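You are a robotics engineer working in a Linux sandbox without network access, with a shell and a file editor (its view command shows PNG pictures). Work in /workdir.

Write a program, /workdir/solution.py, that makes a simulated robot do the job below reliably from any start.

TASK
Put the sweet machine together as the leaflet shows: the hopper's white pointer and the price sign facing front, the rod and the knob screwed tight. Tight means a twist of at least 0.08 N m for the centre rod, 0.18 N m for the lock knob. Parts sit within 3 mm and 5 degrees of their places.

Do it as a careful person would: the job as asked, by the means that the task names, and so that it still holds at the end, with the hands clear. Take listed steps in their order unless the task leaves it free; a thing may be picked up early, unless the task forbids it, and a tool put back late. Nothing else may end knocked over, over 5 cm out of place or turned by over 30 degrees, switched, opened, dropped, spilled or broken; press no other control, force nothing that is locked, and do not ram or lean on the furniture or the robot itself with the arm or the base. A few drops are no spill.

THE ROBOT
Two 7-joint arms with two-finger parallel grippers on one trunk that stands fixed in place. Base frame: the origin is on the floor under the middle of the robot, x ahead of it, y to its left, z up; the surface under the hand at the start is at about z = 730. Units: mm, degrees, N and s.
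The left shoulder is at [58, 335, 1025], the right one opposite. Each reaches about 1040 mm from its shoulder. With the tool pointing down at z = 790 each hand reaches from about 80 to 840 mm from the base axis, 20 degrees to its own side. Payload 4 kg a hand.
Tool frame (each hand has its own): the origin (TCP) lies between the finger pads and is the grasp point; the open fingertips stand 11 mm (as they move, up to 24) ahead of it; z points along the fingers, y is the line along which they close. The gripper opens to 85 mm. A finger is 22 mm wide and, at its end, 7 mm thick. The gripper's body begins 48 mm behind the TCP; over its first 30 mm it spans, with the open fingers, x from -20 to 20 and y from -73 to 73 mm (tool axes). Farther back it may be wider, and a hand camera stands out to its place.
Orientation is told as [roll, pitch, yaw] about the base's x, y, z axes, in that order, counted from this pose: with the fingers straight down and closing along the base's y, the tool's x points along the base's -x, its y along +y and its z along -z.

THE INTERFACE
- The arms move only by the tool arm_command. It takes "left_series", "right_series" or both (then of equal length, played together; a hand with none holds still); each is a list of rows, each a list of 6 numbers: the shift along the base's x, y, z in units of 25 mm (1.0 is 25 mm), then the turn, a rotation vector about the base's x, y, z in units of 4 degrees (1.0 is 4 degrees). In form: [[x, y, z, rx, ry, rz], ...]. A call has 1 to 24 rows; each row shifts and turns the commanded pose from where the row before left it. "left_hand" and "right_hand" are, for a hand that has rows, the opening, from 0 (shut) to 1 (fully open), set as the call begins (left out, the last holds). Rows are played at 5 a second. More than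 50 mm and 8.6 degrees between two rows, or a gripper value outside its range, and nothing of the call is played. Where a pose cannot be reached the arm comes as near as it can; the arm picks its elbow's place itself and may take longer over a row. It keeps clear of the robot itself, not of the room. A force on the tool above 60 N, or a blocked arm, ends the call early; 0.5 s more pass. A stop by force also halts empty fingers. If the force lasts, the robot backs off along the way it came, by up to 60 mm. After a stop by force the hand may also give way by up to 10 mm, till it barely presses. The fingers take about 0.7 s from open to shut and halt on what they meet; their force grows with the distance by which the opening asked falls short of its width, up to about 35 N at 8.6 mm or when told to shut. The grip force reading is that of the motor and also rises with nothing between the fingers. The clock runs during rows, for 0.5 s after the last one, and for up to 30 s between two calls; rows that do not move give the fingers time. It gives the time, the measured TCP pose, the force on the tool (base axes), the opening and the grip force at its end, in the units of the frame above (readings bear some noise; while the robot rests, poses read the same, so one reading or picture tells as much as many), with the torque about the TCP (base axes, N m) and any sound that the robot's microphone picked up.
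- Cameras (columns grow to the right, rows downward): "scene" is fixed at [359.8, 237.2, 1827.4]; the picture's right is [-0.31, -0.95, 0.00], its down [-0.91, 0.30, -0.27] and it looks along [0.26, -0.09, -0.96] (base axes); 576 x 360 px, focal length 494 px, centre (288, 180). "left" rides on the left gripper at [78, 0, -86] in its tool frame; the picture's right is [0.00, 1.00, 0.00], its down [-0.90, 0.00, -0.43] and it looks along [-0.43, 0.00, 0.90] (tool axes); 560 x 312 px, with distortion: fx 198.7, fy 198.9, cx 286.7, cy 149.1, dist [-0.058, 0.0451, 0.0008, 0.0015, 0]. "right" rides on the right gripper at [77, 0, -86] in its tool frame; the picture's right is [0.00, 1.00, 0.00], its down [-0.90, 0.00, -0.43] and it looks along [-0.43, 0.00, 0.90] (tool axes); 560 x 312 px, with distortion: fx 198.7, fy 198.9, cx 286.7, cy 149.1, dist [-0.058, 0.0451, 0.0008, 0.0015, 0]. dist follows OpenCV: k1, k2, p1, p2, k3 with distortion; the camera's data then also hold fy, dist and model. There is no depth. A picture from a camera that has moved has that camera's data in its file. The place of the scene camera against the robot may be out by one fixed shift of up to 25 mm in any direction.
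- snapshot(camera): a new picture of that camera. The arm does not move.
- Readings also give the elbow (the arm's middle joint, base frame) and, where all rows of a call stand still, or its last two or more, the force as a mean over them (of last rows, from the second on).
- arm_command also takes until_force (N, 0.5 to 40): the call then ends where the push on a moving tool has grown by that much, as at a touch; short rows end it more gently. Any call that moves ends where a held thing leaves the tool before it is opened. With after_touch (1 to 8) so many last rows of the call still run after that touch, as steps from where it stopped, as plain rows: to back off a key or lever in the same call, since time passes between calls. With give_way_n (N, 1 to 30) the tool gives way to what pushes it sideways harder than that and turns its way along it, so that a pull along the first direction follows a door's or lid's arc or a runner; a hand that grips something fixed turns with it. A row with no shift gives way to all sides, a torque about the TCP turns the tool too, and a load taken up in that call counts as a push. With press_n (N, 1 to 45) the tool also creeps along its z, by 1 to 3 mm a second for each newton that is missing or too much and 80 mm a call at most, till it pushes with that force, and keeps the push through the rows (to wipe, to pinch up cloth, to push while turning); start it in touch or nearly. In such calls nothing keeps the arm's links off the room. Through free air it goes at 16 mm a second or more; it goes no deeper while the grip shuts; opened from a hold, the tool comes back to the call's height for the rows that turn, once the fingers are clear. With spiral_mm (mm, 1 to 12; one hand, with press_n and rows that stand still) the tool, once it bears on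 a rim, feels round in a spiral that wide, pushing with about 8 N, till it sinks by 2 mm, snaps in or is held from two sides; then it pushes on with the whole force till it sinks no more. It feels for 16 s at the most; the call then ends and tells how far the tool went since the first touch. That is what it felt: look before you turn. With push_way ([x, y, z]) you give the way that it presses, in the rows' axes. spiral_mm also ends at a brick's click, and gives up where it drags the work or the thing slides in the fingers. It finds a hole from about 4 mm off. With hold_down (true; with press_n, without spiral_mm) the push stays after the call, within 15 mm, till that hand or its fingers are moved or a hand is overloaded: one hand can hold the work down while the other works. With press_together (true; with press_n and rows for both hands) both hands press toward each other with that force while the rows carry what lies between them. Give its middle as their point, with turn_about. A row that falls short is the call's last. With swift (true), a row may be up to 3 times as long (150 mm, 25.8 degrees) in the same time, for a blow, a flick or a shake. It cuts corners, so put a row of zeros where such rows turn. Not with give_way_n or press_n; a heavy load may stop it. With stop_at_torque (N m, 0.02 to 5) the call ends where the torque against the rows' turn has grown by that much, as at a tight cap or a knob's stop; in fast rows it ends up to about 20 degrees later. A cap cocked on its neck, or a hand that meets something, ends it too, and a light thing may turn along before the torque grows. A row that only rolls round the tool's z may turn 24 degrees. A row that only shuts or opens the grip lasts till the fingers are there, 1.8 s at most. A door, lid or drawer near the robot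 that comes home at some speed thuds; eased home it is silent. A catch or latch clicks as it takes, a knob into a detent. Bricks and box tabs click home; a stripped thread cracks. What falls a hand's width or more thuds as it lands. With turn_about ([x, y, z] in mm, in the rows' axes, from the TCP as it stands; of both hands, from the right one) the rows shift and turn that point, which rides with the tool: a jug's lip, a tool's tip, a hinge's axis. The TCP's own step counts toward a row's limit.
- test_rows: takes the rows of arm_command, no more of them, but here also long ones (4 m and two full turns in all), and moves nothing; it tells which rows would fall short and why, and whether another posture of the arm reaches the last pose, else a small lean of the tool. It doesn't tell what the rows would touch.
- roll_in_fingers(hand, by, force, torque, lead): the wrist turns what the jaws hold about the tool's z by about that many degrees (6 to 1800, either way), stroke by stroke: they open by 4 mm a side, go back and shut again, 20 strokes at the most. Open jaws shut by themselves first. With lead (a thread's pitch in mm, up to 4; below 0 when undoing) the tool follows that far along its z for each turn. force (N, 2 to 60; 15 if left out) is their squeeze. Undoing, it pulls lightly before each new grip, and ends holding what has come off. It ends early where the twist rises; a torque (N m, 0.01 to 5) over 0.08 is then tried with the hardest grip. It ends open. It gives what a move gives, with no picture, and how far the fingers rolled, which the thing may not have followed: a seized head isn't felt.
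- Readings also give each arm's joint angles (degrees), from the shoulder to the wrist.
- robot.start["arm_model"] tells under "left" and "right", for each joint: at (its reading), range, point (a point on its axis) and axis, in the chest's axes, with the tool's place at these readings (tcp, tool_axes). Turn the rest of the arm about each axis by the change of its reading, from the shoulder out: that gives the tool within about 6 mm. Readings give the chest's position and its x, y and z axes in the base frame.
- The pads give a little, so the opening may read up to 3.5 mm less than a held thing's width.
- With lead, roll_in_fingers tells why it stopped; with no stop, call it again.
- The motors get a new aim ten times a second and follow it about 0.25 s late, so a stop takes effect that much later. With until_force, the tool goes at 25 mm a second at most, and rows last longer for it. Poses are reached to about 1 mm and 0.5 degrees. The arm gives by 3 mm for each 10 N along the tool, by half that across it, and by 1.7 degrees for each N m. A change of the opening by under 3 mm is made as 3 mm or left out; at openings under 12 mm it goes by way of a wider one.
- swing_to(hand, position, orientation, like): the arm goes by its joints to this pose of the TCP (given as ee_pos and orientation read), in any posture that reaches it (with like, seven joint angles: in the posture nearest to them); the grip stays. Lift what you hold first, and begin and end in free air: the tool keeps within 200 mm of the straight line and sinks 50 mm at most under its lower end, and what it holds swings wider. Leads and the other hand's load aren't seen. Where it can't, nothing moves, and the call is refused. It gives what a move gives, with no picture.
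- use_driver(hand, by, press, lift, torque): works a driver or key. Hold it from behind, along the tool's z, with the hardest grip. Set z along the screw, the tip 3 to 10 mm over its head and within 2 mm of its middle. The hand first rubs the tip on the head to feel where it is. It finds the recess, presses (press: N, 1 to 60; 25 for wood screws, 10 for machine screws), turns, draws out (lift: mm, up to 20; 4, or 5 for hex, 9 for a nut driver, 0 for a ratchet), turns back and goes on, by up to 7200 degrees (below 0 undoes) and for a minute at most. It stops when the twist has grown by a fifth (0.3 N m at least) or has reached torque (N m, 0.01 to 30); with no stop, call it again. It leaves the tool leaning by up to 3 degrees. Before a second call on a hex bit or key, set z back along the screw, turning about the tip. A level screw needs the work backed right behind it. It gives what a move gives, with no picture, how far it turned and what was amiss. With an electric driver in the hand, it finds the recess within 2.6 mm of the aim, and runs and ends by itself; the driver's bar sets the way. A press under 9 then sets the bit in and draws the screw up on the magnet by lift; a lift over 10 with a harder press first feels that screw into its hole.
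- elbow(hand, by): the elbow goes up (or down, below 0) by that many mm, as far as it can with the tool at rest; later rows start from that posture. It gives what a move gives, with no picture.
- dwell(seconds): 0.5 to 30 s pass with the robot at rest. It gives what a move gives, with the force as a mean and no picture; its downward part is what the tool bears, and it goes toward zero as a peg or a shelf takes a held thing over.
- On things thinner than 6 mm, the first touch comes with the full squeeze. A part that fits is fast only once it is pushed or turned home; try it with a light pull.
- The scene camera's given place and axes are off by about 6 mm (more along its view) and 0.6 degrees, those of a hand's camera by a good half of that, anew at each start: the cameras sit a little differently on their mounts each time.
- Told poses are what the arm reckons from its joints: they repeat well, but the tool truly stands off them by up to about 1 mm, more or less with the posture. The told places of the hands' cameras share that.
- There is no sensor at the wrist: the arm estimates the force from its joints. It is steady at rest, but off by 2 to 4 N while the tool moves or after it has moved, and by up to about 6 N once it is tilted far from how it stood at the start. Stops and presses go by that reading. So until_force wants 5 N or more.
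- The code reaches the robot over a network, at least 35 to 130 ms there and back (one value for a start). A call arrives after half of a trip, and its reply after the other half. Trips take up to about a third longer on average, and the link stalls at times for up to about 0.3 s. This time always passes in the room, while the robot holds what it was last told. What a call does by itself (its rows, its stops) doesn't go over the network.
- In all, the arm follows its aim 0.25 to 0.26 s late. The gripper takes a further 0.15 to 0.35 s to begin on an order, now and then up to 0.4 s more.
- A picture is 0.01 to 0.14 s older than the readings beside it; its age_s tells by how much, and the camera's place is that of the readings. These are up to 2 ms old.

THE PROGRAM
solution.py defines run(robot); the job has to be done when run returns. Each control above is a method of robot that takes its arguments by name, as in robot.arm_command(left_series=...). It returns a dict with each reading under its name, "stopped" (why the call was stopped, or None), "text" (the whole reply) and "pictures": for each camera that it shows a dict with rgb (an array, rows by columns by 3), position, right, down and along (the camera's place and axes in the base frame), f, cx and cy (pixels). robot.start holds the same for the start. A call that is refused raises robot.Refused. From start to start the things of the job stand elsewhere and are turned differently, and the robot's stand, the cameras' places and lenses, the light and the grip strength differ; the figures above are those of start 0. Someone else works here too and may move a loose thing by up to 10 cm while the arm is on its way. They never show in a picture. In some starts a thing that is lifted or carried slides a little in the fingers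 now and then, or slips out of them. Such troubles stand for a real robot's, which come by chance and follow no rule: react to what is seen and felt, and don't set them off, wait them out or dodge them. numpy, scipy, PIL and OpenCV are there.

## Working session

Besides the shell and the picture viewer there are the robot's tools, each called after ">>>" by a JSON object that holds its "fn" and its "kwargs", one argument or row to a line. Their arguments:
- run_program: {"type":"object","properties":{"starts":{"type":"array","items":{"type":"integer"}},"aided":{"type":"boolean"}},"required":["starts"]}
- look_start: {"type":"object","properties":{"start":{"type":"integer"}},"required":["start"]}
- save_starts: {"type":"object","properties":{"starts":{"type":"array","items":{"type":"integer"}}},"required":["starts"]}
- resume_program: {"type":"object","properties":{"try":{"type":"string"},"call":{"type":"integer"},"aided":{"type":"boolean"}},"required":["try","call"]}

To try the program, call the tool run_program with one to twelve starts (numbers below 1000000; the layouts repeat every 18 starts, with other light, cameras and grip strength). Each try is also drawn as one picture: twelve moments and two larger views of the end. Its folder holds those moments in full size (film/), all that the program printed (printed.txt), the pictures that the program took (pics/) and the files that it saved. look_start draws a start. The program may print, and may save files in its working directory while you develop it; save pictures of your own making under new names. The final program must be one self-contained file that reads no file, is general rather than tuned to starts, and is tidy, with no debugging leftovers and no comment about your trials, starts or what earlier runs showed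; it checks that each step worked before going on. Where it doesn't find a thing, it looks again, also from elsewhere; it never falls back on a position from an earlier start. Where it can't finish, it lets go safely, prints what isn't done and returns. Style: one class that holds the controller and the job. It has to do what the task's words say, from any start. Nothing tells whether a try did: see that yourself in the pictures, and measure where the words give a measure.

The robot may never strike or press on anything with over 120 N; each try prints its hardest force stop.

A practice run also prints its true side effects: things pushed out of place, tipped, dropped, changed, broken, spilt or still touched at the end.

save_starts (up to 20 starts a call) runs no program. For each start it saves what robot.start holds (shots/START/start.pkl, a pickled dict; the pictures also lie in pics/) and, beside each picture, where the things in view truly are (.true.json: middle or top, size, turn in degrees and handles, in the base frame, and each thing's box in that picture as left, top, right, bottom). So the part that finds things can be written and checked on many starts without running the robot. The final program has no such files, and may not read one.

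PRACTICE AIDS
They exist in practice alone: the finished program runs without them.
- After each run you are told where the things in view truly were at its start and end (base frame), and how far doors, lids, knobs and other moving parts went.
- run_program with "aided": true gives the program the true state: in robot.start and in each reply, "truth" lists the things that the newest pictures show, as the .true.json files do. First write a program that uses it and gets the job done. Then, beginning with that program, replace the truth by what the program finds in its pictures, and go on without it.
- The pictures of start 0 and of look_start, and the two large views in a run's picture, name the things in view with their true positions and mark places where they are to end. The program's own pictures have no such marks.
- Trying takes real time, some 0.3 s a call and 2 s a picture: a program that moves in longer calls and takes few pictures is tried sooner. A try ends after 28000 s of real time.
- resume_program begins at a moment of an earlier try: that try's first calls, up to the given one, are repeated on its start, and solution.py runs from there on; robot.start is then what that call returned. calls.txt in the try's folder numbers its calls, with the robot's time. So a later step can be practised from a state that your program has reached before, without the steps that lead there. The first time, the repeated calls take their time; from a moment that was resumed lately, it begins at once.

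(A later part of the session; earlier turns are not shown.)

```bash
cd /workdir; cat dev/e_plan.py; cat dev/x_dev.py dev/x_run.py; cat dev/tools.py
```

```text
# ---------------------------------------------------------------- reaching and planning

HANDS = ("left", "right")
CANTS = np.array([0, -8, 8, -15, 15])  # how far the fingers may be askew on a part at the end of the reach


def other_hand(hand):
    return HANDS[hand == "left"]


def side_of(hand):
    return 1 if hand == "left" else -1


def parking(hand):
    return shift(420, side_of(hand) * 520, TABLE + 330) @ turn("z", 180 + side_of(hand) * 27) @ DOWN


def looking_at(point, facing, lean, span):
    """The tool's pose whose camera has the point before it, over the fingers."""
    return shift(*point) @ turn("z", facing) @ turn("y", lean) @ DOWN @ shift(*-(CAMERA + span * SIGHT))


def make_arm(model, chest):
    shoulder, elbow, wrist = np.array(model["point"])[[1, 3, 5]]
    return Record(shoulder=shoulder + chest, upper=norm(elbow - shoulder), fore=norm(wrist - elbow),
                  hand=norm(np.array(model["tcp"]) - wrist),
                  roll_sign=-np.sign(np.dot(model["axis"][6], model["tool_axes"][2])))


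def posture(arm, poses):
    """With the elbow up: the wrist's distance from the shoulder, its bearing, its bend and the hand's roll."""
    pointing = poses[..., :3, 2]
    span = poses[..., :3, 3] - arm.hand * pointing - arm.shoulder
    reach = norm(span)
    along = np.minimum((reach ** 2 + arm.upper ** 2 - arm.fore ** 2) / (2 * reach), arm.upper)[..., None]
    above = np.cross(unit(span), unit(np.cross(UP, span)))
    forearm = unit(span - along * unit(span) - np.sqrt(arm.upper ** 2 - along ** 2) * above)
    hinge = np.cross(forearm, pointing)
    bend = np.arctan2(norm(hinge), (forearm * pointing).sum(-1))
    roll = np.arctan2((poses[..., :3, 0] * hinge).sum(-1), -(poses[..., :3, 1] * hinge).sum(-1))
    return reach, np.degrees(np.arctan2(span[..., 1], span[..., 0])), np.degrees(bend), np.degrees(roll)


def strain(arm, poses, rolling=True):
    """How near the poses are to the arm's limits: 0 at ease, infinite out of reach."""
    reach, bearing, bend, roll = posture(arm, poses)
    total = 0.0
    for value, easy, limit in ((reach, 680, 727), (-reach, -330, -270), (bend, 95, 114), (-bend, -30, -12),
                               (np.abs(roll) * rolling, 125, 166), (np.abs(bearing), 80, 110)):
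        share = np.maximum(value - easy, 0) / (limit - easy)
        total = total + np.where(share > 1, np.inf, 2 * share ** 2)
    return total


def within_reach(arm, pose, reach=715.0):
    """The pose, drawn level toward the shoulder as far as the arm needs."""
    span = pose[:3, 3] - arm.hand * pose[:3, 2] - arm.shoulder
    excess = norm(span[:2]) - np.sqrt(max(reach ** 2 - span[2] ** 2, 0))
    return shift(*-unit(span[:2]) * max(excess, 0)) @ pose


def to_coordinates(arm, pose, roll=None):
    """Position, lean and turn of the tool, the turn counted as the last joint makes it."""
    _, bearing, _, usual = posture(arm, pose)
    lean = unit(np.cross(-UP, pose[:3, 2]))[:2] * np.degrees(np.arccos(np.clip(-pose[2, 2], -1, 1)))
    wound = bearing + 180 + (usual if roll is None else roll)
    facing = heading(-(twist([0, 0, 0, *-lean, 0]) @ pose)[:2, 0])
    return np.r_[pose[:3, 3], lean, wound + wrap(facing - wound)]


def from_coordinates(values):
    return twist([*values[:5], 0]) @ turn("z", values[5]) @ DOWN


def sweep(corners, step, angle=8.0, tight=lambda pose: False):
    """Poses along the straight lines between coordinates; four times as many where it is tight."""
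    poses = []
    for a, b in zip(corners, corners[1:]):
        count = int(np.ceil(max(norm((b - a)[:3]) / step, norm((b - a)[3:]) / angle)))
        marks = np.linspace(a, b, count + 1)
        for here, there in zip(marks, marks[1:]):
            parts = 4 if tight(from_coordinates(here)) or tight(from_coordinates(there)) else 1
            poses += [from_coordinates(values) for values in np.linspace(here, there, parts + 1)[1:]]
    return poses


def room(bodies, obstacles, enough=20.0):
    """The least gap between any of the placed bodies and the obstacles or the table."""
    gap = enough
    for body, pose in bodies:
        points = apply(pose, body.points)
        low, high = points.min(0), points.max(0)
        gap = min(gap, low[2] - TABLE)
        for other, where in obstacles:
            centre = apply(where, (other.low + other.high) / 2)
            if norm(centre - np.clip(centre, low, high)) < norm(other.high - other.low) / 2 + gap:
                gap = clearance(body, pose, other, where, gap)
    return gap


def route(arm, start, roll, end, load, obstacles):
    """A way of the tool from start to end that keeps its load, (body, pose in the tool), clear."""
    first, last = to_coordinates(arm, start, roll), to_coordinates(arm, end)

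    def gap_at(pose):
        return room([(body, pose @ offset) for body, offset in load], obstacles, 30.0)

    at_ends = gap_at(start), gap_at(end)
    best, step, stretched = None, 40.0 / len(load), np.isinf(strain(arm, start, rolling=False))
    for detour, height in itertools.product((0, 150), range(0, 401, 50)):
        corners = [first]
        for share, values in ((0, first), (0.5, (first + last) / 2), (1, last)):
            raised = np.r_[values[0] - detour * (share == 0.5), values[1], max(values[2], TABLE + height), values[3:]]
            raised[:3] = within_reach(arm, from_coordinates(raised), 722)[:3, 3]
            corners.append(raised)
        corners.append(last)
        poses = sweep(corners, 15.0, 6.0)
        if not poses:
            return []
        beyond = np.isinf(strain(arm, np.array(poses), rolling=False))
        if beyond[beyond.argmin() * stretched:].any():
            continue
        worst = np.inf
        for pose in poses:
            wanted = min(25.0, *(gap - 1 + max(norm((pose - there)[:2, 3]) - 5, 0) / 3
                                 for gap, there in zip(at_ends, (start, end))))
            gap = gap_at(pose)
            worst = min(worst, gap - wanted if gap > min(4, *at_ends) - 1 else -np.inf)
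            if worst < -15:
                break
        if worst >= -15 and (best is None or worst > best[0]):
            best = worst, corners
        if worst >= 0:
            break
    return sweep(best[1], step, tight=lambda pose: gap_at(pose) < 14) if best else None


def cheapest_chain(taking, leaving, passing, goals, legs=4):
    """The cheapest carries from place 0 to a goal, each as (way of holding, place); no place means a hand-over.

    taking and leaving are costs by place and way, passing by the giver's and the taker's way.
    """
    holding, history, best = taking[0], [], (np.inf, None)
    for _ in range(legs):
        options = holding + leaving + 6.0
        arrival, bringing = options.min(1), options.argmin(1)
        goal = goals[arrival[goals].argmin()]
        if arrival[goal] < best[0]:
            chain = [(bringing[goal], goal)]
            for sources, ways in history[::-1]:
                source = sources[chain[0][0]]
                chain.insert(0, (ways[source], source) if source < len(ways) else (source - len(ways), None))
            best = arrival[goal], chain
        if best[0] <= holding.min() + 12.0:
            break
        onward = np.vstack([arrival[:, None] + taking, holding[:, None] + passing])
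        holding = onward.min(0)
        history.append((onward.argmin(0), bringing))
    return best[1]


def passing_costs(ways):
    """A first guess at the cost of each hand-over, and a number that is the same for hand-overs of like shape."""
    poses = np.array([grasp.pose for _, grasp in ways])
    pads = [np.array([apply(grasp.pose, (0, side * (grasp.width / 2 + 4), fingertip(grasp.width) - 10))
                      for _, grasp in ways]) for side in (-1, 1)]
    apart = np.min([cdist(a, b) for a in pads for b in pads], 0)
    angles = np.degrees(np.arccos(np.clip(poses[:, :3, 2] @ poses[:, :3, 2].T, -1, 1)))
    left = np.array([hand == "left" for hand, _ in ways])
    possible = (left[:, None] != left) & (angles > 75) & (apart > 17)
    shapes = ([1.3, 2.1, 0.7, 0] @ np.linalg.inv(poses)) @ (poses @ [37, 59, 83, 1]).T * np.where(left, 1, -1)
    return np.where(possible, 20 + ((angles - 115) / 30) ** 2 + 60 / apart.clip(17), np.inf), shapes


def meeting(arms, body, ways, spots, obstacles):
    """The part's pose for a hand-over between two ways of holding it, if there is one."""
    for (_, staying), (_, moving) in itertools.permutations(ways):
        shut, wide = gripper_shape(round(staying.width)), gripper_shape(round(moving.opening))
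        states = [(gripper_shape(round(moving.width + 8)), 0)] + [(wide, back) for back in (0, 15, 35)]
        if any(clearance(shut, staying.pose, other, moving.pose @ shift(z=-back), 3.0) < 2 for other, back in states):
            return None
    grasps_of = dict(ways)
    across = unit(grasps_of["right"].pose[:3, 2] - grasps_of["left"].pose[:3, 2])
    aligned = inverse(turn("z", heading(across) - 90) @ turn("x", np.degrees(np.arcsin(across[2])))) @ shift(*-body.middle)
    turns = [turn("z", yaw) @ turn("x", tilt) @ turn("y", roll) @ aligned
             for yaw in range(-60, 61, 20) for tilt in (-20, 0, 20) for roll in range(0, 360, 20)]
    places = [shift(*spot, TABLE + height) for spot in spots for height in (130, 190, 250, 310)]
    poses = np.reshape(np.reshape(places, (-1, 1, 4, 4)) @ turns, (-1, 4, 4))
    costs = (poses[:, 2, 3] - TABLE) / 150
    for hand, grasp in ways:
        tools = poses @ grasp.pose
        costs += strain(arms[hand], tools) + strain(arms[hand], tools @ shift(z=-STANDOFF)) / 2
        costs += (1 + tools[:, 2, 2]) ** 2 + np.where(tools[:, 2, 3] - TABLE < 120 * (1.5 + tools[:, 2, 2]), np.inf, 0)
    for number in np.argsort(costs)[:200:4]:
        bodies = [(gripper_shape(85), poses[number] @ grasp.pose @ shift(z=-back))
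                  for _, grasp in ways for back in (0, STANDOFF)] + [(body, poses[number])]
        if costs[number] < 9 and room(bodies, obstacles, 30.0) >= 30:
            return poses[number]
    return None


def reach_costs(arms, ways, tools, raised):
    """The costs of taking and of leaving the part, by place and way."""
    leaning = np.degrees(np.arccos(np.clip(-tools[..., 2, 2], -1, 1)))
    leaving = np.where(leaning > 54, np.inf, (leaning / 25) ** 2 + (leaning / 38) ** 6)
    taking = np.zeros_like(leaving)
    for hand in HANDS:
        own = np.isfinite(leaving) & [way[0] == hand for way in ways]
        leaving[own] += np.maximum(strain(arms[hand], tools[own]), strain(arms[hand], raised[own]))
        taking[own] = strain(arms[hand], tools[own] @ shift(z=-STANDOFF)) / 2
    return taking + leaving, leaving


def plan(arms, part, pose, seat, spots, obstacles, held=None):
    """The next step of the best plan that brings the part to its seat, if need be by free spots and hand-overs.

    A step with a grasp is to take the part, from the other hand at a meeting; one without is to put it at a target.
    """
    ways = [(held.hand, held.grasp)] if held else []
    ways += [(hand, grasp) for hand in HANDS for grasp in part.grasps]
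    facings = ALL_ROUND if len(part.turns) < len(ALL_ROUND) else (0,)
    places = [pose] + [seat @ turn("z", angle) for angle in part.turns]
    goals = np.arange(1, len(places))
    places += [shift(*spot) @ turn("z", angle) @ rest for spot in spots for angle in facings for rest in part.stands]
    tools = np.array(places)[:, None] @ np.array([grasp.pose for _, grasp in ways])
    drops = np.array([max(grasp.ledge + 1.5 - part.seat[2, 3] - grasp.lowest, 0) for _, grasp in ways])
    tools[goals, :, 2, 3] += np.minimum(drops, part.entry)
    canted = np.array([shift(z=abs(angle) / 3) @ tools[0] @ turn("x", angle) for angle in CANTS])
    costs, _ = reach_costs(arms, ways, canted, shift(z=LIFT) @ canted)
    cants = (costs + CANTS[:, None] ** 2 / 7).argmin(0) * [not grasp.slack for _, grasp in ways]
    tools[0] = canted[cants, range(len(ways))]
    raised = tools.copy()
    raised[..., 2, 3] += LIFT
    raised[goals, :, 2, 3] += part.entry + part.hover - LIFT - np.minimum(drops, part.entry)
    taking, leaving = reach_costs(arms, ways, tools, raised)
    if part.screwed:
        for (angle, most), hand in itertools.product(((-65, 4), (-35, np.inf), (35, np.inf), (65, 4)), HANDS):
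            own = np.ix_(goals, [way[0] == hand for way in ways])
            turned = shift(z=6) @ about(seat[:3, 3], angle) @ tools[own]
            leaving[own] += np.minimum(strain(arms[hand], turned) / 2, most)
    leaving[goals] += np.where(np.isinf(drops), np.inf, [grasp.cost for _, grasp in ways])
    leaving[goals[-1] + 1:] += norm(np.array(places)[goals[-1] + 1:, None, :2, 3] - pose[:2, 3]) / 200
    taking[0] += CANTS[cants] ** 2 / 7
    taking[goals], leaving[0] = np.inf, np.inf
    passing, shapes = passing_costs(ways)
    same = np.unique(np.round(tools[..., :3, 1:] @ [100, 37, 1] + 0.123, 1).reshape(-1, 3), axis=0,
                     return_inverse=True)[1].reshape(taking.shape)
    checked, meetings = set(), {}
    if held:
        taking[0], taking[:, 0], passing[:, 0] = np.inf, np.inf, np.inf
        taking[0, 0], same[0, 0] = 0.0, -1
        checked.add(-1)
    while chain := cheapest_chain(taking, leaving, passing, goals):
        stops = [(0, chain[0][0]), chain[-1][::-1]]
        pairs = []
        for (way, place), (onward, _) in zip(chain, chain[1:]):
            stops += [(place, way), (place, onward)] * (place is not None)
            pairs += [(way, onward)] * (place is None and (way, onward) not in meetings)
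        stops = [stop for stop in stops if same[stop] not in checked]
        if stops:
            grasp, tool = ways[stops[0][1]][1], tools[stops[0]]
            wide = gripper_shape(round(grasp.opening))
            gap = room([(wide, tool @ shift(z=-grasp.slack)), (wide, raised[stops[0]]), (wide, tool @ shift(z=-30)),
                        (gripper_shape(round(grasp.width)), tool @ shift(z=-grasp.slack)),
                        (gripper_shape(85), tool @ shift(z=-STANDOFF))], obstacles, 8.0)
            checked.add(same[stops[0]])
            for costs in (taking, leaving):
                costs[same == same[stops[0]]] += np.inf if gap < 1 else 3 * (1 - gap / 8) ** 2
        elif pairs:
            meetings[pairs[0]] = meeting(arms, part.body, [ways[way] for way in pairs[0]], spots, obstacles)
            if meetings[pairs[0]] is None:
                passing[np.abs(shapes - shapes[pairs[0]]) < 1e-5] = np.inf
        elif not held:
            hand, grasp = ways[chain[0][0]]
            return Record(hand=hand, grasp=grasp, approach=inverse(pose) @ tools[0, chain[0][0]], legs=len(chain))
        elif chain[0][1] is None:
            hand, grasp = ways[chain[1][0]]
            return Record(hand=hand, grasp=grasp, approach=grasp.pose, meeting=meetings[0, chain[1][0]], legs=len(chain))
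        else:
            return Record(grasp=None, target=places[chain[0][1]], final=len(chain) == 1, drop=drops[0], legs=len(chain))
    return None


def spare_place(arm, load, poses, obstacles):
    """Of the poses for the held part, the one that the arm reaches best with room for the fingers, if any."""
    tools = np.array(poses) @ inverse(load[1][1])
    costs = strain(arm, tools) + strain(arm, shift(z=LIFT) @ tools) + 40 * (1 + tools[:, 2, 2]) ** 2
    for number in np.argsort(costs):
        bodies = [(load[0][0], tools[number] @ shift(z=-3)), (gripper_shape(85), tools[number] @ shift(z=-STANDOFF))]
        if costs[number] < 15 and room(bodies, obstacles, 2.0) >= 1:
            return poses[number]
    return None


# ---------------------------------------------------------------- feeling for a seat
# The chances are kept on a grid of errors in x, y and yaw.

ERRORS = np.stack(np.meshgrid(*[np.linspace(-6, 6, 41)] * 2, np.linspace(-5, 5, 21), indexing="ij"), -1)


def first_chances(centre, angle, spreads):
    """Chances round a centre, with spreads along the heading angle, across it and in yaw."""
    return (1 + (((ERRORS - centre) @ turn("z", angle)[:3, :3] / spreads) ** 2).sum(-1) / 4) ** -3.5


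def after_miss(chances, tried, keyed, play=0.85):
    return chances * (1 - 0.9 * np.exp(-(((ERRORS - tried) * [1, 1, keyed / 1.5] / play) ** 2).sum(-1) ** 2))


def likeliest(chances, keyed):
    summed = gaussian_filter(chances, (1.2, 1.2, 0.8 * keyed))
    return ERRORS[np.unravel_index(summed.argmax(), summed.shape)]


import pickle, os, time, inspect, traceback
LOG=open('log.txt','w',buffering=1)
def log(*a): print(*a,file=LOG)
def r1(a): return np.round(a,1).tolist()
TN={'sweet machine base':'base','parts block':'block'}
class Dev(Assembler):
    def __init__(s, robot):
        s.ncall=0; s.T={}; s.npic=0; s.pecks={}
        Assembler.__init__(s,robot)
        s.take_truth(robot.start)
    def take_truth(s,r):
        for t in r.get('truth') or []: s.T[TN.get(t['name'],t['name'])]=t
    def call(s,control,**a):
        r=Assembler.call(s,control,**a); s.ncall+=1
        if control=='snapshot': s.take_truth(r)
        h=a.get('hand') or a.get('camera') or ('left' if 'left_series' in a else 'right')
        extra={k:v for k,v in r.items() if not k.startswith(('left_','right_','chest')) and k not in('text','pictures','truth','t','stopped','taken') and 'joints allow' not in k}
        opts={k:(round(v,2) if isinstance(v,float) else v) for k,v in a.items() if not k.endswith('series')}
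        if control not in('snapshot','dwell'):
            log(f"   #{s.ncall} t={s.state['t']} {h[0]} {control[:5]} n={len(a.get(h+'_series',[]))} {opts or ''} -> {s.state[h+'_ee_pos']} F{s.state[h+'_contact_force']} M{s.state[h+'_moment']} o={s.state[h+'_opening']} q={[int(x) for x in s.state[h+'_joint angles']]} {(r['stopped'] or '')[:70]} {({k:v for k,v in extra.items() if not k.startswith('stop')}) or ''}")
        return r
    def view_in(s,reply,hand):
        v=Assembler.view_in(s,reply,hand)
        fr=[f.function for f in inspect.stack(0)[1:8] if f.function not in('look','<listcomp>','wrapped','run','assemble','mount')]
        pic=dict(reply['pictures'][hand]); pic.update(cam=hand,tag='<'.join(dict.fromkeys(fr))+' '+getattr(s,'cur',''),truth=reply.get('truth'),state={k:v for k,v in s.state.items() if k not in('pictures','text','truth','arm_model')},
            poses=dict(s.poses),seated=dict(s.seated),held=s.held and dict(vars(s.held),grasp=None),call=s.ncall,cams={h:c.error.copy() for h,c in s.cameras.items()})
        with open(f'shots{s.npic//50:02d}.pkl','ab') as f: pickle.dump(pic,f)
        log('  PIC',s.npic,hand,pic['tag']); s.npic+=1
        return v
    def err(s,n,pose):
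        if n not in s.T or pose is None: return ''
        t=s.T[n]; b=s.things[n].body; mid=np.array([30.7,-25.4,75]) if n=='base' else b.middle
        return f"err {r1(apply(pose,mid)-t['centre'])} dyaw {wrap(heading(pose[:2,0])-t['yaw'],max(s.things[n].period,1e-3)):.0f} tilt {np.degrees(np.arccos(np.clip(pose[2,2],-1,1))):.0f}/{t['tilt']}"
    def rel(s,n):
        if n not in s.T or 'base' not in s.T: return ''
        t=s.T[n]; p=s.parts[n]; b=s.T['base']; B=shift(*b['centre'])@turn('z',b['yaw'])@shift(-30.7,25.4,-75)
        return f"TRUE off {r1(apply(inverse(B@p.seat),t['centre'])-p.body.middle)} yaw {wrap(t['yaw']-b['yaw']):.0f} tilt {t['tilt']}"
    def calibrate(s,views):
        log('COARSE',s.err('base',s.poses['base'])); ok=Assembler.calibrate(s,views); log('CAL',ok,s.err('base',s.poses['base']),[r1(c.error) for c in s.cameras.values()]); return ok
    def candidates(s,name,sheets):
        f=Assembler.candidates(s,name,sheets)
        log('  CAND',name,[(round(float(sc),2),np.int32(apply(p,s.things[name].body.middle)).tolist(),round(float(np.degrees(np.arccos(np.clip(p[2,2],-1,1)))))) for sc,p in f[:4]]); return f
    def decide(s,name,*a):
        s.cur=name; ok=Assembler.decide(s,name,*a); e=s.err(name,s.poses.get(name)); log('DECIDE',name,ok,e); return ok
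    def relocate(s,name,*a):
        s.cur=name
        try: Assembler.relocate(s,name,*a)
        finally: t=s.T.get(name,{}); print('  found',name,*np.int32(t.get('centre',[])),s.err(name,s.poses.get(name)))
    def confirm(s,name,pose,*a):
        log('  CONFIRM< ',name,s.err(name,pose)); p=Assembler.confirm(s,name,pose,*a); log('  CONFIRM',name,s.err(name,p)); return p
    def take(s,name,c):
        s.cur=name; log('PLAN',name,c.hand,'legs',c.legs,'HANDOVER' if s.held else '','w',c.grasp.width,'call',s.ncall); Assembler.take(s,name,c)
        if s.inject: s.inject(name)
    inject=None
    def review_grip(s):
        o=s.held.offset; Assembler.review_grip(s); log('  REVIEW',r1(difference(np.eye(4),s.held.offset@inverse(o))),s.err(s.held.name,s.held_pose()))
    def machine_in(s,*a):
        b,sh=Assembler.machine_in(s,*a); log(f'  MACHINE {sh:.2f}',s.err('base',b)); return b,sh
    def measure(s,name,pose,views,pivot,*a):
        p,sh=Assembler.measure(s,name,pose,views,pivot,*a)
        log(f'  MEASURE {name} {sh:.2f} step',r1(difference(np.eye(4),inverse(pivot)@p@inverse(pose)@pivot)),s.err(name,p),'| seen off',r1(difference(s.parts[name].seat@shift(*s.parts[name].body.middle),inverse(s.poses['base'])@p@shift(*s.parts[name].body.middle))),s.rel(name)); return p,sh
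    def lower(s,hand,goal,beyond=3.0):
        left=Assembler.lower(s,hand,goal,beyond); n=s.held.name; s.pecks[n]=s.pecks.get(n,0)+1
        log(f'  LOWER {n} left {left:.1f} tried',r1(difference(np.eye(4),inverse(s.poses['base']@s.parts[n].seat)@s.tool(hand)@s.held.offset)),'F',s.state[hand+'_contact_force']); return left
    def check(s,name,*a):
        try: Assembler.check(s,name,*a)
        finally: log('CHECK',name,name in s.seated,s.rel(name))
    def next_step(s,name):
        r=Assembler.next_step(s,name)
        if r is None:
            s.nfail=getattr(s,'nfail',0)+1; log('NOPLAN',name,s.nfail)
            pickle.dump(dict(name=name,poses=s.poses,seated=s.seated,table=s.table,held=s.held,pose=s.held_pose() if s.held else s.poses[name],arms=s.arms),open(f'noplan{s.nfail}.pkl','wb'))
        return r
    def get_clear(s,**k):
        log('TROUBLE',traceback.format_exc().strip().split('\n')[-1]); Assembler.get_clear(s,**k)
_fit=refine
def refine(views,body,pose,blockers,*a,**k):
    r=_fit(views,body,pose,blockers,*a,**k)
    if not k: log(f'    refine {len(views)} {r[1]:.2f}',r1(difference(pose@shift(*body.middle),r[0]@shift(*body.middle))))
    return r
_badge=badge_shown
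def badge_shown(*a):
    r=_badge(*a); log(f'    badge {r:.2f}'); return r


def run(robot):
    np.set_printoptions(suppress=True); cv2.setNumThreads(1)
    d=Dev(robot); d.assemble(); print('pecks',{k[:7]:v for k,v in d.pecks.items() if v>2},'pics',d.npic,'cpu',round(time.process_time()))
import pickle,sys,os
sys.path.insert(0,'/workdir/dev')
from mont import mont
def load(*names):
    for n in names: exec(compile(open(f'/workdir/dev/{n}.py').read(),n,'exec'),globals())
load('a_geom','b_vision')
def tool_pose(state,h):
    T=shift(*state[h+'_ee_pos']); T[:3,:3]=Rotation.from_euler('xyz',state[h+'_orientation'],degrees=True).as_matrix(); return T@DOWN
def shots(run):
    S=[]
    import glob
    for path in sorted(glob.glob(f'/workdir/runs/{run}/shots*.pkl')):
      with open(path,'rb') as f:
        while True:
            try: x=pickle.load(f)
            except EOFError: break
            S+=x if isinstance(x,list) else [x]
    return S
def views(run,cams=None,only=None):
    S=shots(run)
    cams=cams if cams is not None else {h:Record(error=np.zeros(7)) for h in('left','right','scene')}
    V=[]
    for s in S:
        if only and not s['tag'].startswith(only): continue
        v=make_view(s,cams[s['cam']],tool_pose(s['state'],s['cam']),s['state'][s['cam']+'_opening']); v.tag=s['tag']; v.rgb=s['rgb']; v.truth={t['name']:t for t in s['truth'] or []}; v.hand=s['cam']; v.state=s['state']; v.shot=s
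        if s['cam']!='scene':
            v.tool=tool_pose(s['state'],s['cam']); v.opening=s['state'][s['cam']+'_opening']
            if 'gripper_shape' in globals(): v.gripper=gripper_shape(round(v.opening))
        V.append(v)
    return V,cams
def overlay(v,items,sc=4,pad=12,crop=True,gamma=0.75,size=None):
    px=[project(v,apply(p,visible_edges(v,b,p,bl)[0])) for b,p,bl in items]
    allp=np.vstack(px)
    im=(255*(v.rgb[:,:,::-1]/255.)**gamma).astype(np.uint8)
    lo=np.zeros(2,int); hi=np.array(im.shape[1::-1])
    if crop and len(allp):
        lo=np.maximum(allp.min(0)-pad,0).astype(int); hi=np.minimum(allp.max(0)+pad,hi).astype(int)
    if size: sc=size/(hi-lo).max()
    im=cv2.resize(im[lo[1]:hi[1],lo[0]:hi[0]],None,fx=sc,fy=sc,interpolation=cv2.INTER_CUBIC)
    cols=[(0,255,0),(255,0,255),(255,255,0),(0,165,255),(255,0,0),(0,0,255)]
    for k,P in enumerate(px):
        for p in ((P-lo+0.5)*sc-0.5): cv2.circle(im,(int(p[0]*8),int(p[1]*8)),8,cols[k%6],-1,cv2.LINE_AA,3)
    return im
def ortho(v,T,xr,yr,res=4,grid=10,gamma=0.75):
    X,Y=np.meshgrid(np.arange(xr[0],xr[1],1/res),np.arange(yr[1],yr[0],-1/res))
    px=project(v,apply(T,np.stack([X,Y,0*X],-1))).astype('f4')
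    im=cv2.remap(v.rgb[:,:,::-1].copy(),px,None,cv2.INTER_CUBIC)
    im=(255*(np.clip(im,0,255)/255)**gamma).astype(np.uint8)
    if grid:
        for x in range(int(np.ceil(xr[0]/grid))*grid,int(xr[1]),grid):
            cv2.putText(im,str(x),(int((x-xr[0])*res)-8,10),0,0.33,(255,0,0),1)
            for y in range(int(np.ceil(yr[0]/grid))*grid,int(yr[1]),grid):
                cv2.drawMarker(im,(int((x-xr[0])*res),int((yr[1]-y)*res)),(0,255,0),cv2.MARKER_CROSS,5)
        for y in range(int(np.ceil(yr[0]/grid))*grid,int(yr[1]),grid): cv2.putText(im,str(y),(0,int((yr[1]-y)*res)+4),0,0.33,(255,0,0),1)
    return im
RUNS16=[f'016_start{s}' for s in (0,2,3,4,5,7,8,9,11,13,16,17)]
def bodies_all():
    P=catalogue(); B={n:p.body for n,p in P.items()}; B.update(base=base_shape(),block=block_shape()); return P,B
TN={'base':'sweet machine base','block':'parts block'}
def tpose(truth,n,B):
    t=truth[TN.get(n,n)]; b=B[n]; tilt=t['tilt']
    if n=='chute plate' and tilt==90: tilt=-90
    if n=='chute plate' and tilt==38: tilt=40.3
    return shift(*t['centre'])@turn('z',t['yaw'])@turn('x',tilt)@shift(*-{'base':np.array([30.7,-25.4,75])}.get(n,b.middle))
def start_truth(run):
    import json
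    s=int(run.split('start')[1])%18; T={}
    for c in ['scene','left','right']:
        for t in json.load(open(f'/workdir/shots/{s}/pics/000_{c}.true.json'))['things']: T[t['name']]=t
    return T
np.set_printoptions(suppress=True,precision=2,linewidth=170); cv2.setNumThreads(1)
def full(): load('b2_search','c_grip','d_parts','e_plan','g_ctl')
_cat=[]
def revive(s):
    """an Assembler and the view of a shot"""
    if not _cat: _cat.append(catalogue()); _cat.append(fixtures()|_cat[0]); _cat.append(pickle.load(open('/workdir/shots/0/start.pkl','rb'))['arm_model'])
    a=Assembler.__new__(Assembler); a.parts,a.things=_cat[:2]; a.state=s['state']; a.poses=dict(s['poses']); a.seated=dict(s['seated']); a.missing={}
    a.held=s['held'] and Record(**s['held']); a.cameras={h:Record(error=e) for h,e in s['cams'].items()}
    a.arms={h:make_arm(_cat[2][h],a.state['chest position']) for h in HANDS}; a.aims={h:a.tool(h) for h in HANDS}
    v=make_view(s,a.cameras[s['cam']],a.tool(s['cam']),a.opening(s['cam'])); v.rgb=s['rgb']; v.truth={t['name']:t for t in s['truth'] or []}; v.tag=s['tag']
    return a,v
def label(im,t): cv2.putText(im,t,(3,12),0,0.45,(0,255,255),1); return im
```

```bash
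cd /workdir; cat tmp/l.sh tmp/cb.py tmp/end.py; ls runs/024_start26; W=170 tmp/l.sh 024_start26 "sign|block|Stopped" 40
```

```text
#!/bin/bash
# usage: l.sh run from-pattern nlines [all]
f=runs/$1/log.txt; n=$(grep -n -m1 -E "$2" $f | cut -d: -f1)
if [ -z "$4" ]; then tail -n +$n $f | grep -v "^   #" | grep -v -E "refine|badge|CONFIRM" ; else tail -n +$n $f; fi | head -$3 | sed -E 's/, /,/g; s/ dyaw -?0//; s/ tilt [01]\/0//; s/<run_path>.Trouble//' | cut -c1-${W:-200}
import sys; sys.path.insert(0,'dev'); import tools; tools.full(); from tools import *
P,B=bodies_all(); ims=[]; S=shots(sys.argv[1])
for i in eval(sys.argv[2]):
    a,v=revive(S[i]); ims.append(label(np.ascontiguousarray(np.uint8(255*(v.rgb[:,:,::-1]/255)**0.75)),f"{i} {v.tag[:30]}"))
while len(ims)%2: ims.append(ims[0]*0)
cv2.imwrite('tmp/o.png',np.vstack([np.hstack(ims[k:k+2]) for k in range(0,len(ims),2)]))
"""end check from the logs' last truth: usage end.py RUN..."""
import sys,glob,re
for r in sys.argv[1:]:
  for d in sorted(glob.glob(f'/workdir/runs/{r}*')):
    L=open(d+'/log.txt').read().split('\n'); last={}
    for l in L:
        m=re.match(r'CHECK (.*?) (True|False) TRUE off (.*)',l)
        if m: last[m[1]]=m[2][0]+m[3].replace(' ','')
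    print(d[14:],len(last),' '.join(f'{k[:7]}:{v}' for k,v in last.items() if v[0]=='F' or max(abs(x) for x in eval(v[1:v.index("]")+1]))>2.2 or not v.endswith(('tilt0','tilt1','tilt2'))))
calls.txt
film
film.png
log.txt
pics
printed.txt
shots00.pkl
shots01.pkl
shots02.pkl
solution.py
  CAND block [(0.47,[466,-465,743],0),(0.34,[462,-465,743],0),(0.33,[407,-465,743],0),(0.33,[407,-465,743],0)]
  CAND hopper [(0.65,[543,297,750],0),(0.6,[552,302,750],0),(0.59,[557,293,750],0),(0.58,[548,289,750],0)]
  CAND domed lid [(0.84,[620,-339,743],0),(0.25,[547,605,743],0)]
  CAND dosing wheel [(0.59,[651,-519,740],0),(0.59,[651,-519,740],0),(0.47,[651,-519,741],0),(0.47,[651,-519,740],0)]
  CAND catch dish [(0.68,[366,-197,737],0),(0.66,[366,-197,736],0)]
  CAND stirrer [(0.69,[393,-60,738],0),(0.16,[571,-629,737],0),(0.16,[693,-629,737],0),(0.15,[516,-629,737],0)]
  CAND lock knob [(0.72,[476,-36,739],0),(0.28,[517,-324,739],0)]
  CAND small ring [(0.71,[379,137,736],0),(0.34,[380,144,736],0)]
  CAND large ring [(0.66,[385,312,737],0),(0.45,[386,321,737],0)]
  CAND coin plate [(0.52,[437,-577,738],126),(0.32,[441,-572,738],90),(0.32,[441,-572,738],90),(0.26,[589,725,738],126)]
  CAND coin box [(0.64,[511,-310,770],0),(0.34,[509,-311,770],1),(0.27,[947,78,770],0),(0.25,[971,116,770],1)]
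  CAND globe [(0.51,[608,30,777],0),(0.37,[605,40,777],0)]
  CAND chute plate [(0.64,[355,-388,738],40),(0.29,[591,711,738],40),(0.24,[975,64,738],40),(0.23,[991,-398,742],90)]
  CAND centre rod [(0.5,[539,-464,789],0),(0.32,[975,-506,737],90),(0.31,[675,-627,737],90),(0.31,[979,-418,737],90)]
  CAND price sign [(0.41,[486,-464,768],0),(0.08,[471,549,731],90),(0.08,[383,553,731],90),(0.08,[462,564,731],90)]
  PIC 20 right look_round<decide<survey block
  PIC 21 right look_round<decide<survey block
  PIC 22 right look_round<decide<survey block
  CAND block [(0.49,[466,-464,743],0),(0.34,[407,-464,743],0),(0.25,[417,-465,744],0),(0.17,[461,-465,743],1)]
  PIC 23 right look_round<decide<survey block
  PIC 24 right look_round<decide<survey block
  PIC 25 right look_round<decide<survey block
  CAND block [(0.55,[466,-465,743],0),(0.27,[406,-465,743],0),(0.2,[417,-465,743],0),(0.19,[461,-465,743],0)]
DECIDE block True err [-0.1,-0.2,0.3]
DECIDE hopper True err [-0.2,-0.0,0.4]
DECIDE domed lid True err [-0.7,0.0,0.4]
DECIDE dosing wheel True err [-0.9,-0.1,-0.0] dyaw -1
DECIDE catch dish True err [-0.6,0.1,0.0]
DECIDE stirrer True err [0.0,-0.7,0.1] dyaw -1
DECIDE lock knob True err [0.1,-0.3,-0.4]
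DECIDE small ring True err [-0.2,-0.3,-0.1]
DECIDE large ring True err [-0.5,-0.2,-0.1]
  PIC 26 right look_round<decide<survey coin plate
  PIC 27 right look_round<decide<survey coin plate
  PIC 28 right look_round<decide<survey coin plate
  CAND coin plate [(0.76,[438,-578,738],126),(0.35,[436,-580,738],90),(0.35,[436,-580,738],90),(0.2,[432,-585,738],126)]
DECIDE coin plate True err [0.2,-0.1,-0.5] tilt 126/126
DECIDE coin box True err [0.1,0.3,0.6] dyaw 1
DECIDE globe True err [-0.4,-0.5,0.6]
DECIDE chute plate True err [0.1,-0.5,-0.7] tilt 40/38
```

```bash
cd /workdir; cat runs/024_start26/printed.txt | cut -c1-200; W=190 tmp/l.sh 024_start26 "PLAN price sign" 60
```

```text
chute plate: it does not go in; trying again
  found chute plate 355 -389 739 err [0.3, 0.3, -0.6] dyaw 0 tilt 40/38
price sign: it is not where it was; trying again
  found price sign 482 -457 768 
Stopped: the price sign is not found. Not mounted: price sign, coin plate, hopper, dosing wheel, stirrer, large ring, centre rod, globe, small ring, domed lid, lock knob
pecks {'chute p': 50} pics 129 cpu 92
PLAN price sign right legs 1  w 3 call 676
  PIC 83 right take<<module> price sign
TROUBLE : it is not where it was
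  PIC 84 right look_round<relocate<next_step price sign
  PIC 85 right look_round<relocate<next_step price sign
  PIC 86 right look_round<relocate<next_step price sign
  CAND price sign [(0.18,[481,-458,767],0),(0.16,[461,-451,750],91),(0.15,[461,-451,750],89),(0.15,[481,-458,767],0)]
  PIC 87 right look_round<decide<relocate<next_step price sign
  PIC 88 right look_round<decide<relocate<next_step price sign
  PIC 89 right look_round<decide<relocate<next_step price sign
  CAND price sign [(0.17,[461,-451,750],87),(0.17,[461,-451,750],93),(0.14,[487,-463,767],0),(0.13,[409,-450,742],81)]
DECIDE price sign False 
  PIC 90 left scan<relocate<next_step price sign
  PIC 91 left scan<relocate<next_step price sign
  PIC 92 left scan<relocate<next_step price sign
  PIC 93 left scan<relocate<next_step price sign
  PIC 94 left scan<relocate<next_step price sign
  PIC 95 right scan<relocate<next_step price sign
  PIC 96 right scan<relocate<next_step price sign
  PIC 97 right scan<relocate<next_step price sign
  PIC 98 right scan<relocate<next_step price sign
  PIC 99 right scan<relocate<next_step price sign
  CAND price sign [(0.19,[482,-456,767],0),(0.17,[482,-456,767],0),(0.08,[749,711,731],90),(0.08,[380,553,731],90)]
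  PIC 100 right look_round<decide<relocate<next_step price sign
  PIC 101 right look_round<decide<relocate<next_step price sign
  PIC 102 right look_round<decide<relocate<next_step price sign
  CAND price sign [(0.17,[461,-451,749],92),(0.17,[461,-451,749],88),(0.17,[486,-460,767],0),(0.13,[485,-460,768],1)]
DECIDE price sign False 
  PIC 103 left scan<relocate<next_step price sign
  PIC 104 left scan<relocate<next_step price sign
  PIC 105 left scan<relocate<next_step price sign
  PIC 106 left scan<relocate<next_step price sign
  PIC 107 left scan<relocate<next_step price sign
  PIC 108 right scan<relocate<next_step price sign
  PIC 109 right scan<relocate<next_step price sign
  PIC 110 right scan<relocate<next_step price sign
  PIC 111 right scan<relocate<next_step price sign
  PIC 112 right scan<relocate<next_step price sign
  CAND price sign [(0.18,[480,-457,767],0),(0.16,[480,-457,767],0),(0.1,[756,704,731],90),(0.08,[655,570,731],90)]
  PIC 113 right look_round<decide<relocate<next_step price sign
  PIC 114 right look_round<decide<relocate<next_step price sign
  PIC 115 right look_round<decide<relocate<next_step price sign
  CAND price sign [(0.22,[460,-451,742],81),(0.17,[461,-451,749],93),(0.16,[461,-451,749],87),(0.16,[486,-462,767],0)]
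DECIDE price sign False 
  PIC 116 left scan<relocate<next_step price sign
  PIC 117 left scan<relocate<next_step price sign
  PIC 118 left scan<relocate<next_step price sign
  PIC 119 left scan<relocate<next_step price sign
  PIC 120 left scan<relocate<next_step price sign
  PIC 121 right scan<relocate<next_step price sign
  PIC 122 right scan<relocate<next_step price sign
  PIC 123 right scan<relocate<next_step price sign
  PIC 124 right scan<relocate<next_step price sign
  PIC 125 right scan<relocate<next_step price sign
  CAND price sign [(0.22,[480,-457,767],0),(0.16,[480,-457,767],0),(0.09,[279,153,731],90),(0.08,[458,562,731],90)]
  PIC 126 right look_round<decide<relocate<next_step price sign
  PIC 127 right look_round<decide<relocate<next_step price sign
  PIC 128 right look_round<decide<relocate<next_step price sign
  CAND price sign [(0.17,[460,-451,747],91),(0.17,[487,-463,767],0),(0.17,[461,-451,750],94),(0.16,[461,-451,750],86)]
DECIDE price sign False 
```

```bash
cd /workdir; cat runs/024_start28/printed.txt | cut -c1-200; W=190 tmp/l.sh 024_start28 "PLAN price sign" 50
```

```text
price sign: it has swung round in the fingers; trying again
  found price sign 547 -275 768 
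Stopped: the price sign is not found. Not mounted: price sign, coin plate, hopper, dosing wheel, stirrer, large ring, centre rod, globe, small ring, domed lid, lock knob
pecks {'price s': 5} pics 125 cpu 91
PLAN price sign right legs 1  w 3 call 263
  PIC 60 right take<<module> price sign
  PIC 61 right take<<module> price sign
  PIC 62 right look_aside<measure_held<insert<put_in price sign
  PIC 63 right measure_held<insert<put_in price sign
  MACHINE 0.70 err [0.2,-1.1,-0.3]
  MEASURE price sign 0.70 step [-1.6,-0.1,0.6,1.1,-18.7,0.1] err [-2.1,-13.9,2.5] tilt 19/0 | seen off [14.0,-1.1,29.7,-1.0,-18.9,-0.3] TRUE off [0.8,-0.5,27.0] yaw -1 tilt 0
TROUBLE : it has swung round in the fingers
  PIC 64 right review_grip<put_down<put_back<get_clear price sign
  REVIEW [-0.1,-0.1,-0.0,0.3,-0.1,0.0] err [1.4,-13.5,-2.4] dyaw -1 tilt 0/19
  LOWER price sign left 15.2 tried [280.5,-59.5,14.3,0.1,-0.1,11.8] F [-0.7,-0.8,0.5]
  LOWER price sign left 15.3 tried [280.5,-60.1,14.4,0.1,-0.1,11.3] F [-0.2,-0.2,2.2]
  LOWER price sign left 15.3 tried [279.3,-61.1,14.4,0.1,-0.1,11.3] F [-0.5,-0.4,2.2]
  LOWER price sign left 15.2 tried [279.7,-59.1,14.3,0.1,-0.1,11.3] F [-1.2,0.0,1.7]
  LOWER price sign left 3.8 tried [280.0,-61.6,2.9,-0.5,0.1,11.1] F [1.4,-0.1,1.6]
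  PIC 65 right look_round<relocate<next_step price sign
  PIC 66 right look_round<relocate<next_step price sign
  PIC 67 right look_round<relocate<next_step price sign
  CAND price sign [(0.13,[551,-299,767],0),(0.11,[499,-150,735],91),(0.11,[499,-150,735],89),(0.1,[498,-150,738],89)]
  PIC 68 right look_round<decide<relocate<next_step price sign
  PIC 69 right look_round<decide<relocate<next_step price sign
  PIC 70 right look_round<decide<relocate<next_step price sign
  CAND price sign [(0.16,[523,-285,731],90),(0.15,[532,-289,731],90),(0.12,[551,-304,767],0),(0.11,[533,-281,731],90)]
  PIC 71 right look_round<decide<relocate<next_step price sign
  PIC 72 right look_round<decide<relocate<next_step price sign
  PIC 73 right look_round<decide<relocate<next_step price sign
  CAND price sign [(0.07,[499,-150,742],88),(0.05,[513,-164,747],104),(0.05,[513,-164,746],75),(0.04,[500,-113,731],90)]
  PIC 74 right look_round<decide<relocate<next_step price sign
  PIC 75 right look_round<decide<relocate<next_step price sign
  PIC 76 right look_round<decide<relocate<next_step price sign
  CAND price sign [(0.05,[434,-144,731],90),(0.05,[434,-144,731],90),(0.05,[428,-139,731],90),(0.05,[428,-140,731],90)]
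DECIDE price sign False 
  PIC 77 left scan<relocate<next_step price sign
  PIC 78 left scan<relocate<next_step price sign
  PIC 79 left scan<relocate<next_step price sign
  PIC 80 left scan<relocate<next_step price sign
  PIC 81 left scan<relocate<next_step price sign
  PIC 82 right scan<relocate<next_step price sign
  PIC 83 right scan<relocate<next_step price sign
  PIC 84 right scan<relocate<next_step price sign
  PIC 85 right scan<relocate<next_step price sign
  PIC 86 right scan<relocate<next_step price sign
  CAND price sign [(0.25,[724,-687,731],90),(0.25,[724,-687,731],90),(0.23,[724,-659,731],90),(0.22,[724,-659,731],90)]
  PIC 87 right look_round<decide<relocate<next_step price sign
  PIC 88 right look_round<decide<relocate<next_step price sign
  PIC 89 right look_round<decide<relocate<next_step price sign
  CAND price sign [(0.14,[689,-739,731],90),(0.13,[684,-739,731],90),(0.09,[690,-705,731],90),(0.09,[725,-704,731],90)]
DECIDE price sign False 
  PIC 90 left scan<relocate<next_step price sign
  PIC 91 left scan<relocate<next_step price sign
```

```bash
cd /workdir; export OMP_NUM_THREADS=1; python tmp/cb.py 024_start28 "(60,61,62,63,64,65,66,68)"; cp tmp/o.png tmp/a.png; python tmp/cb.py 024_start26 "(83,84,87,88)"
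```

```text
(no output)
```

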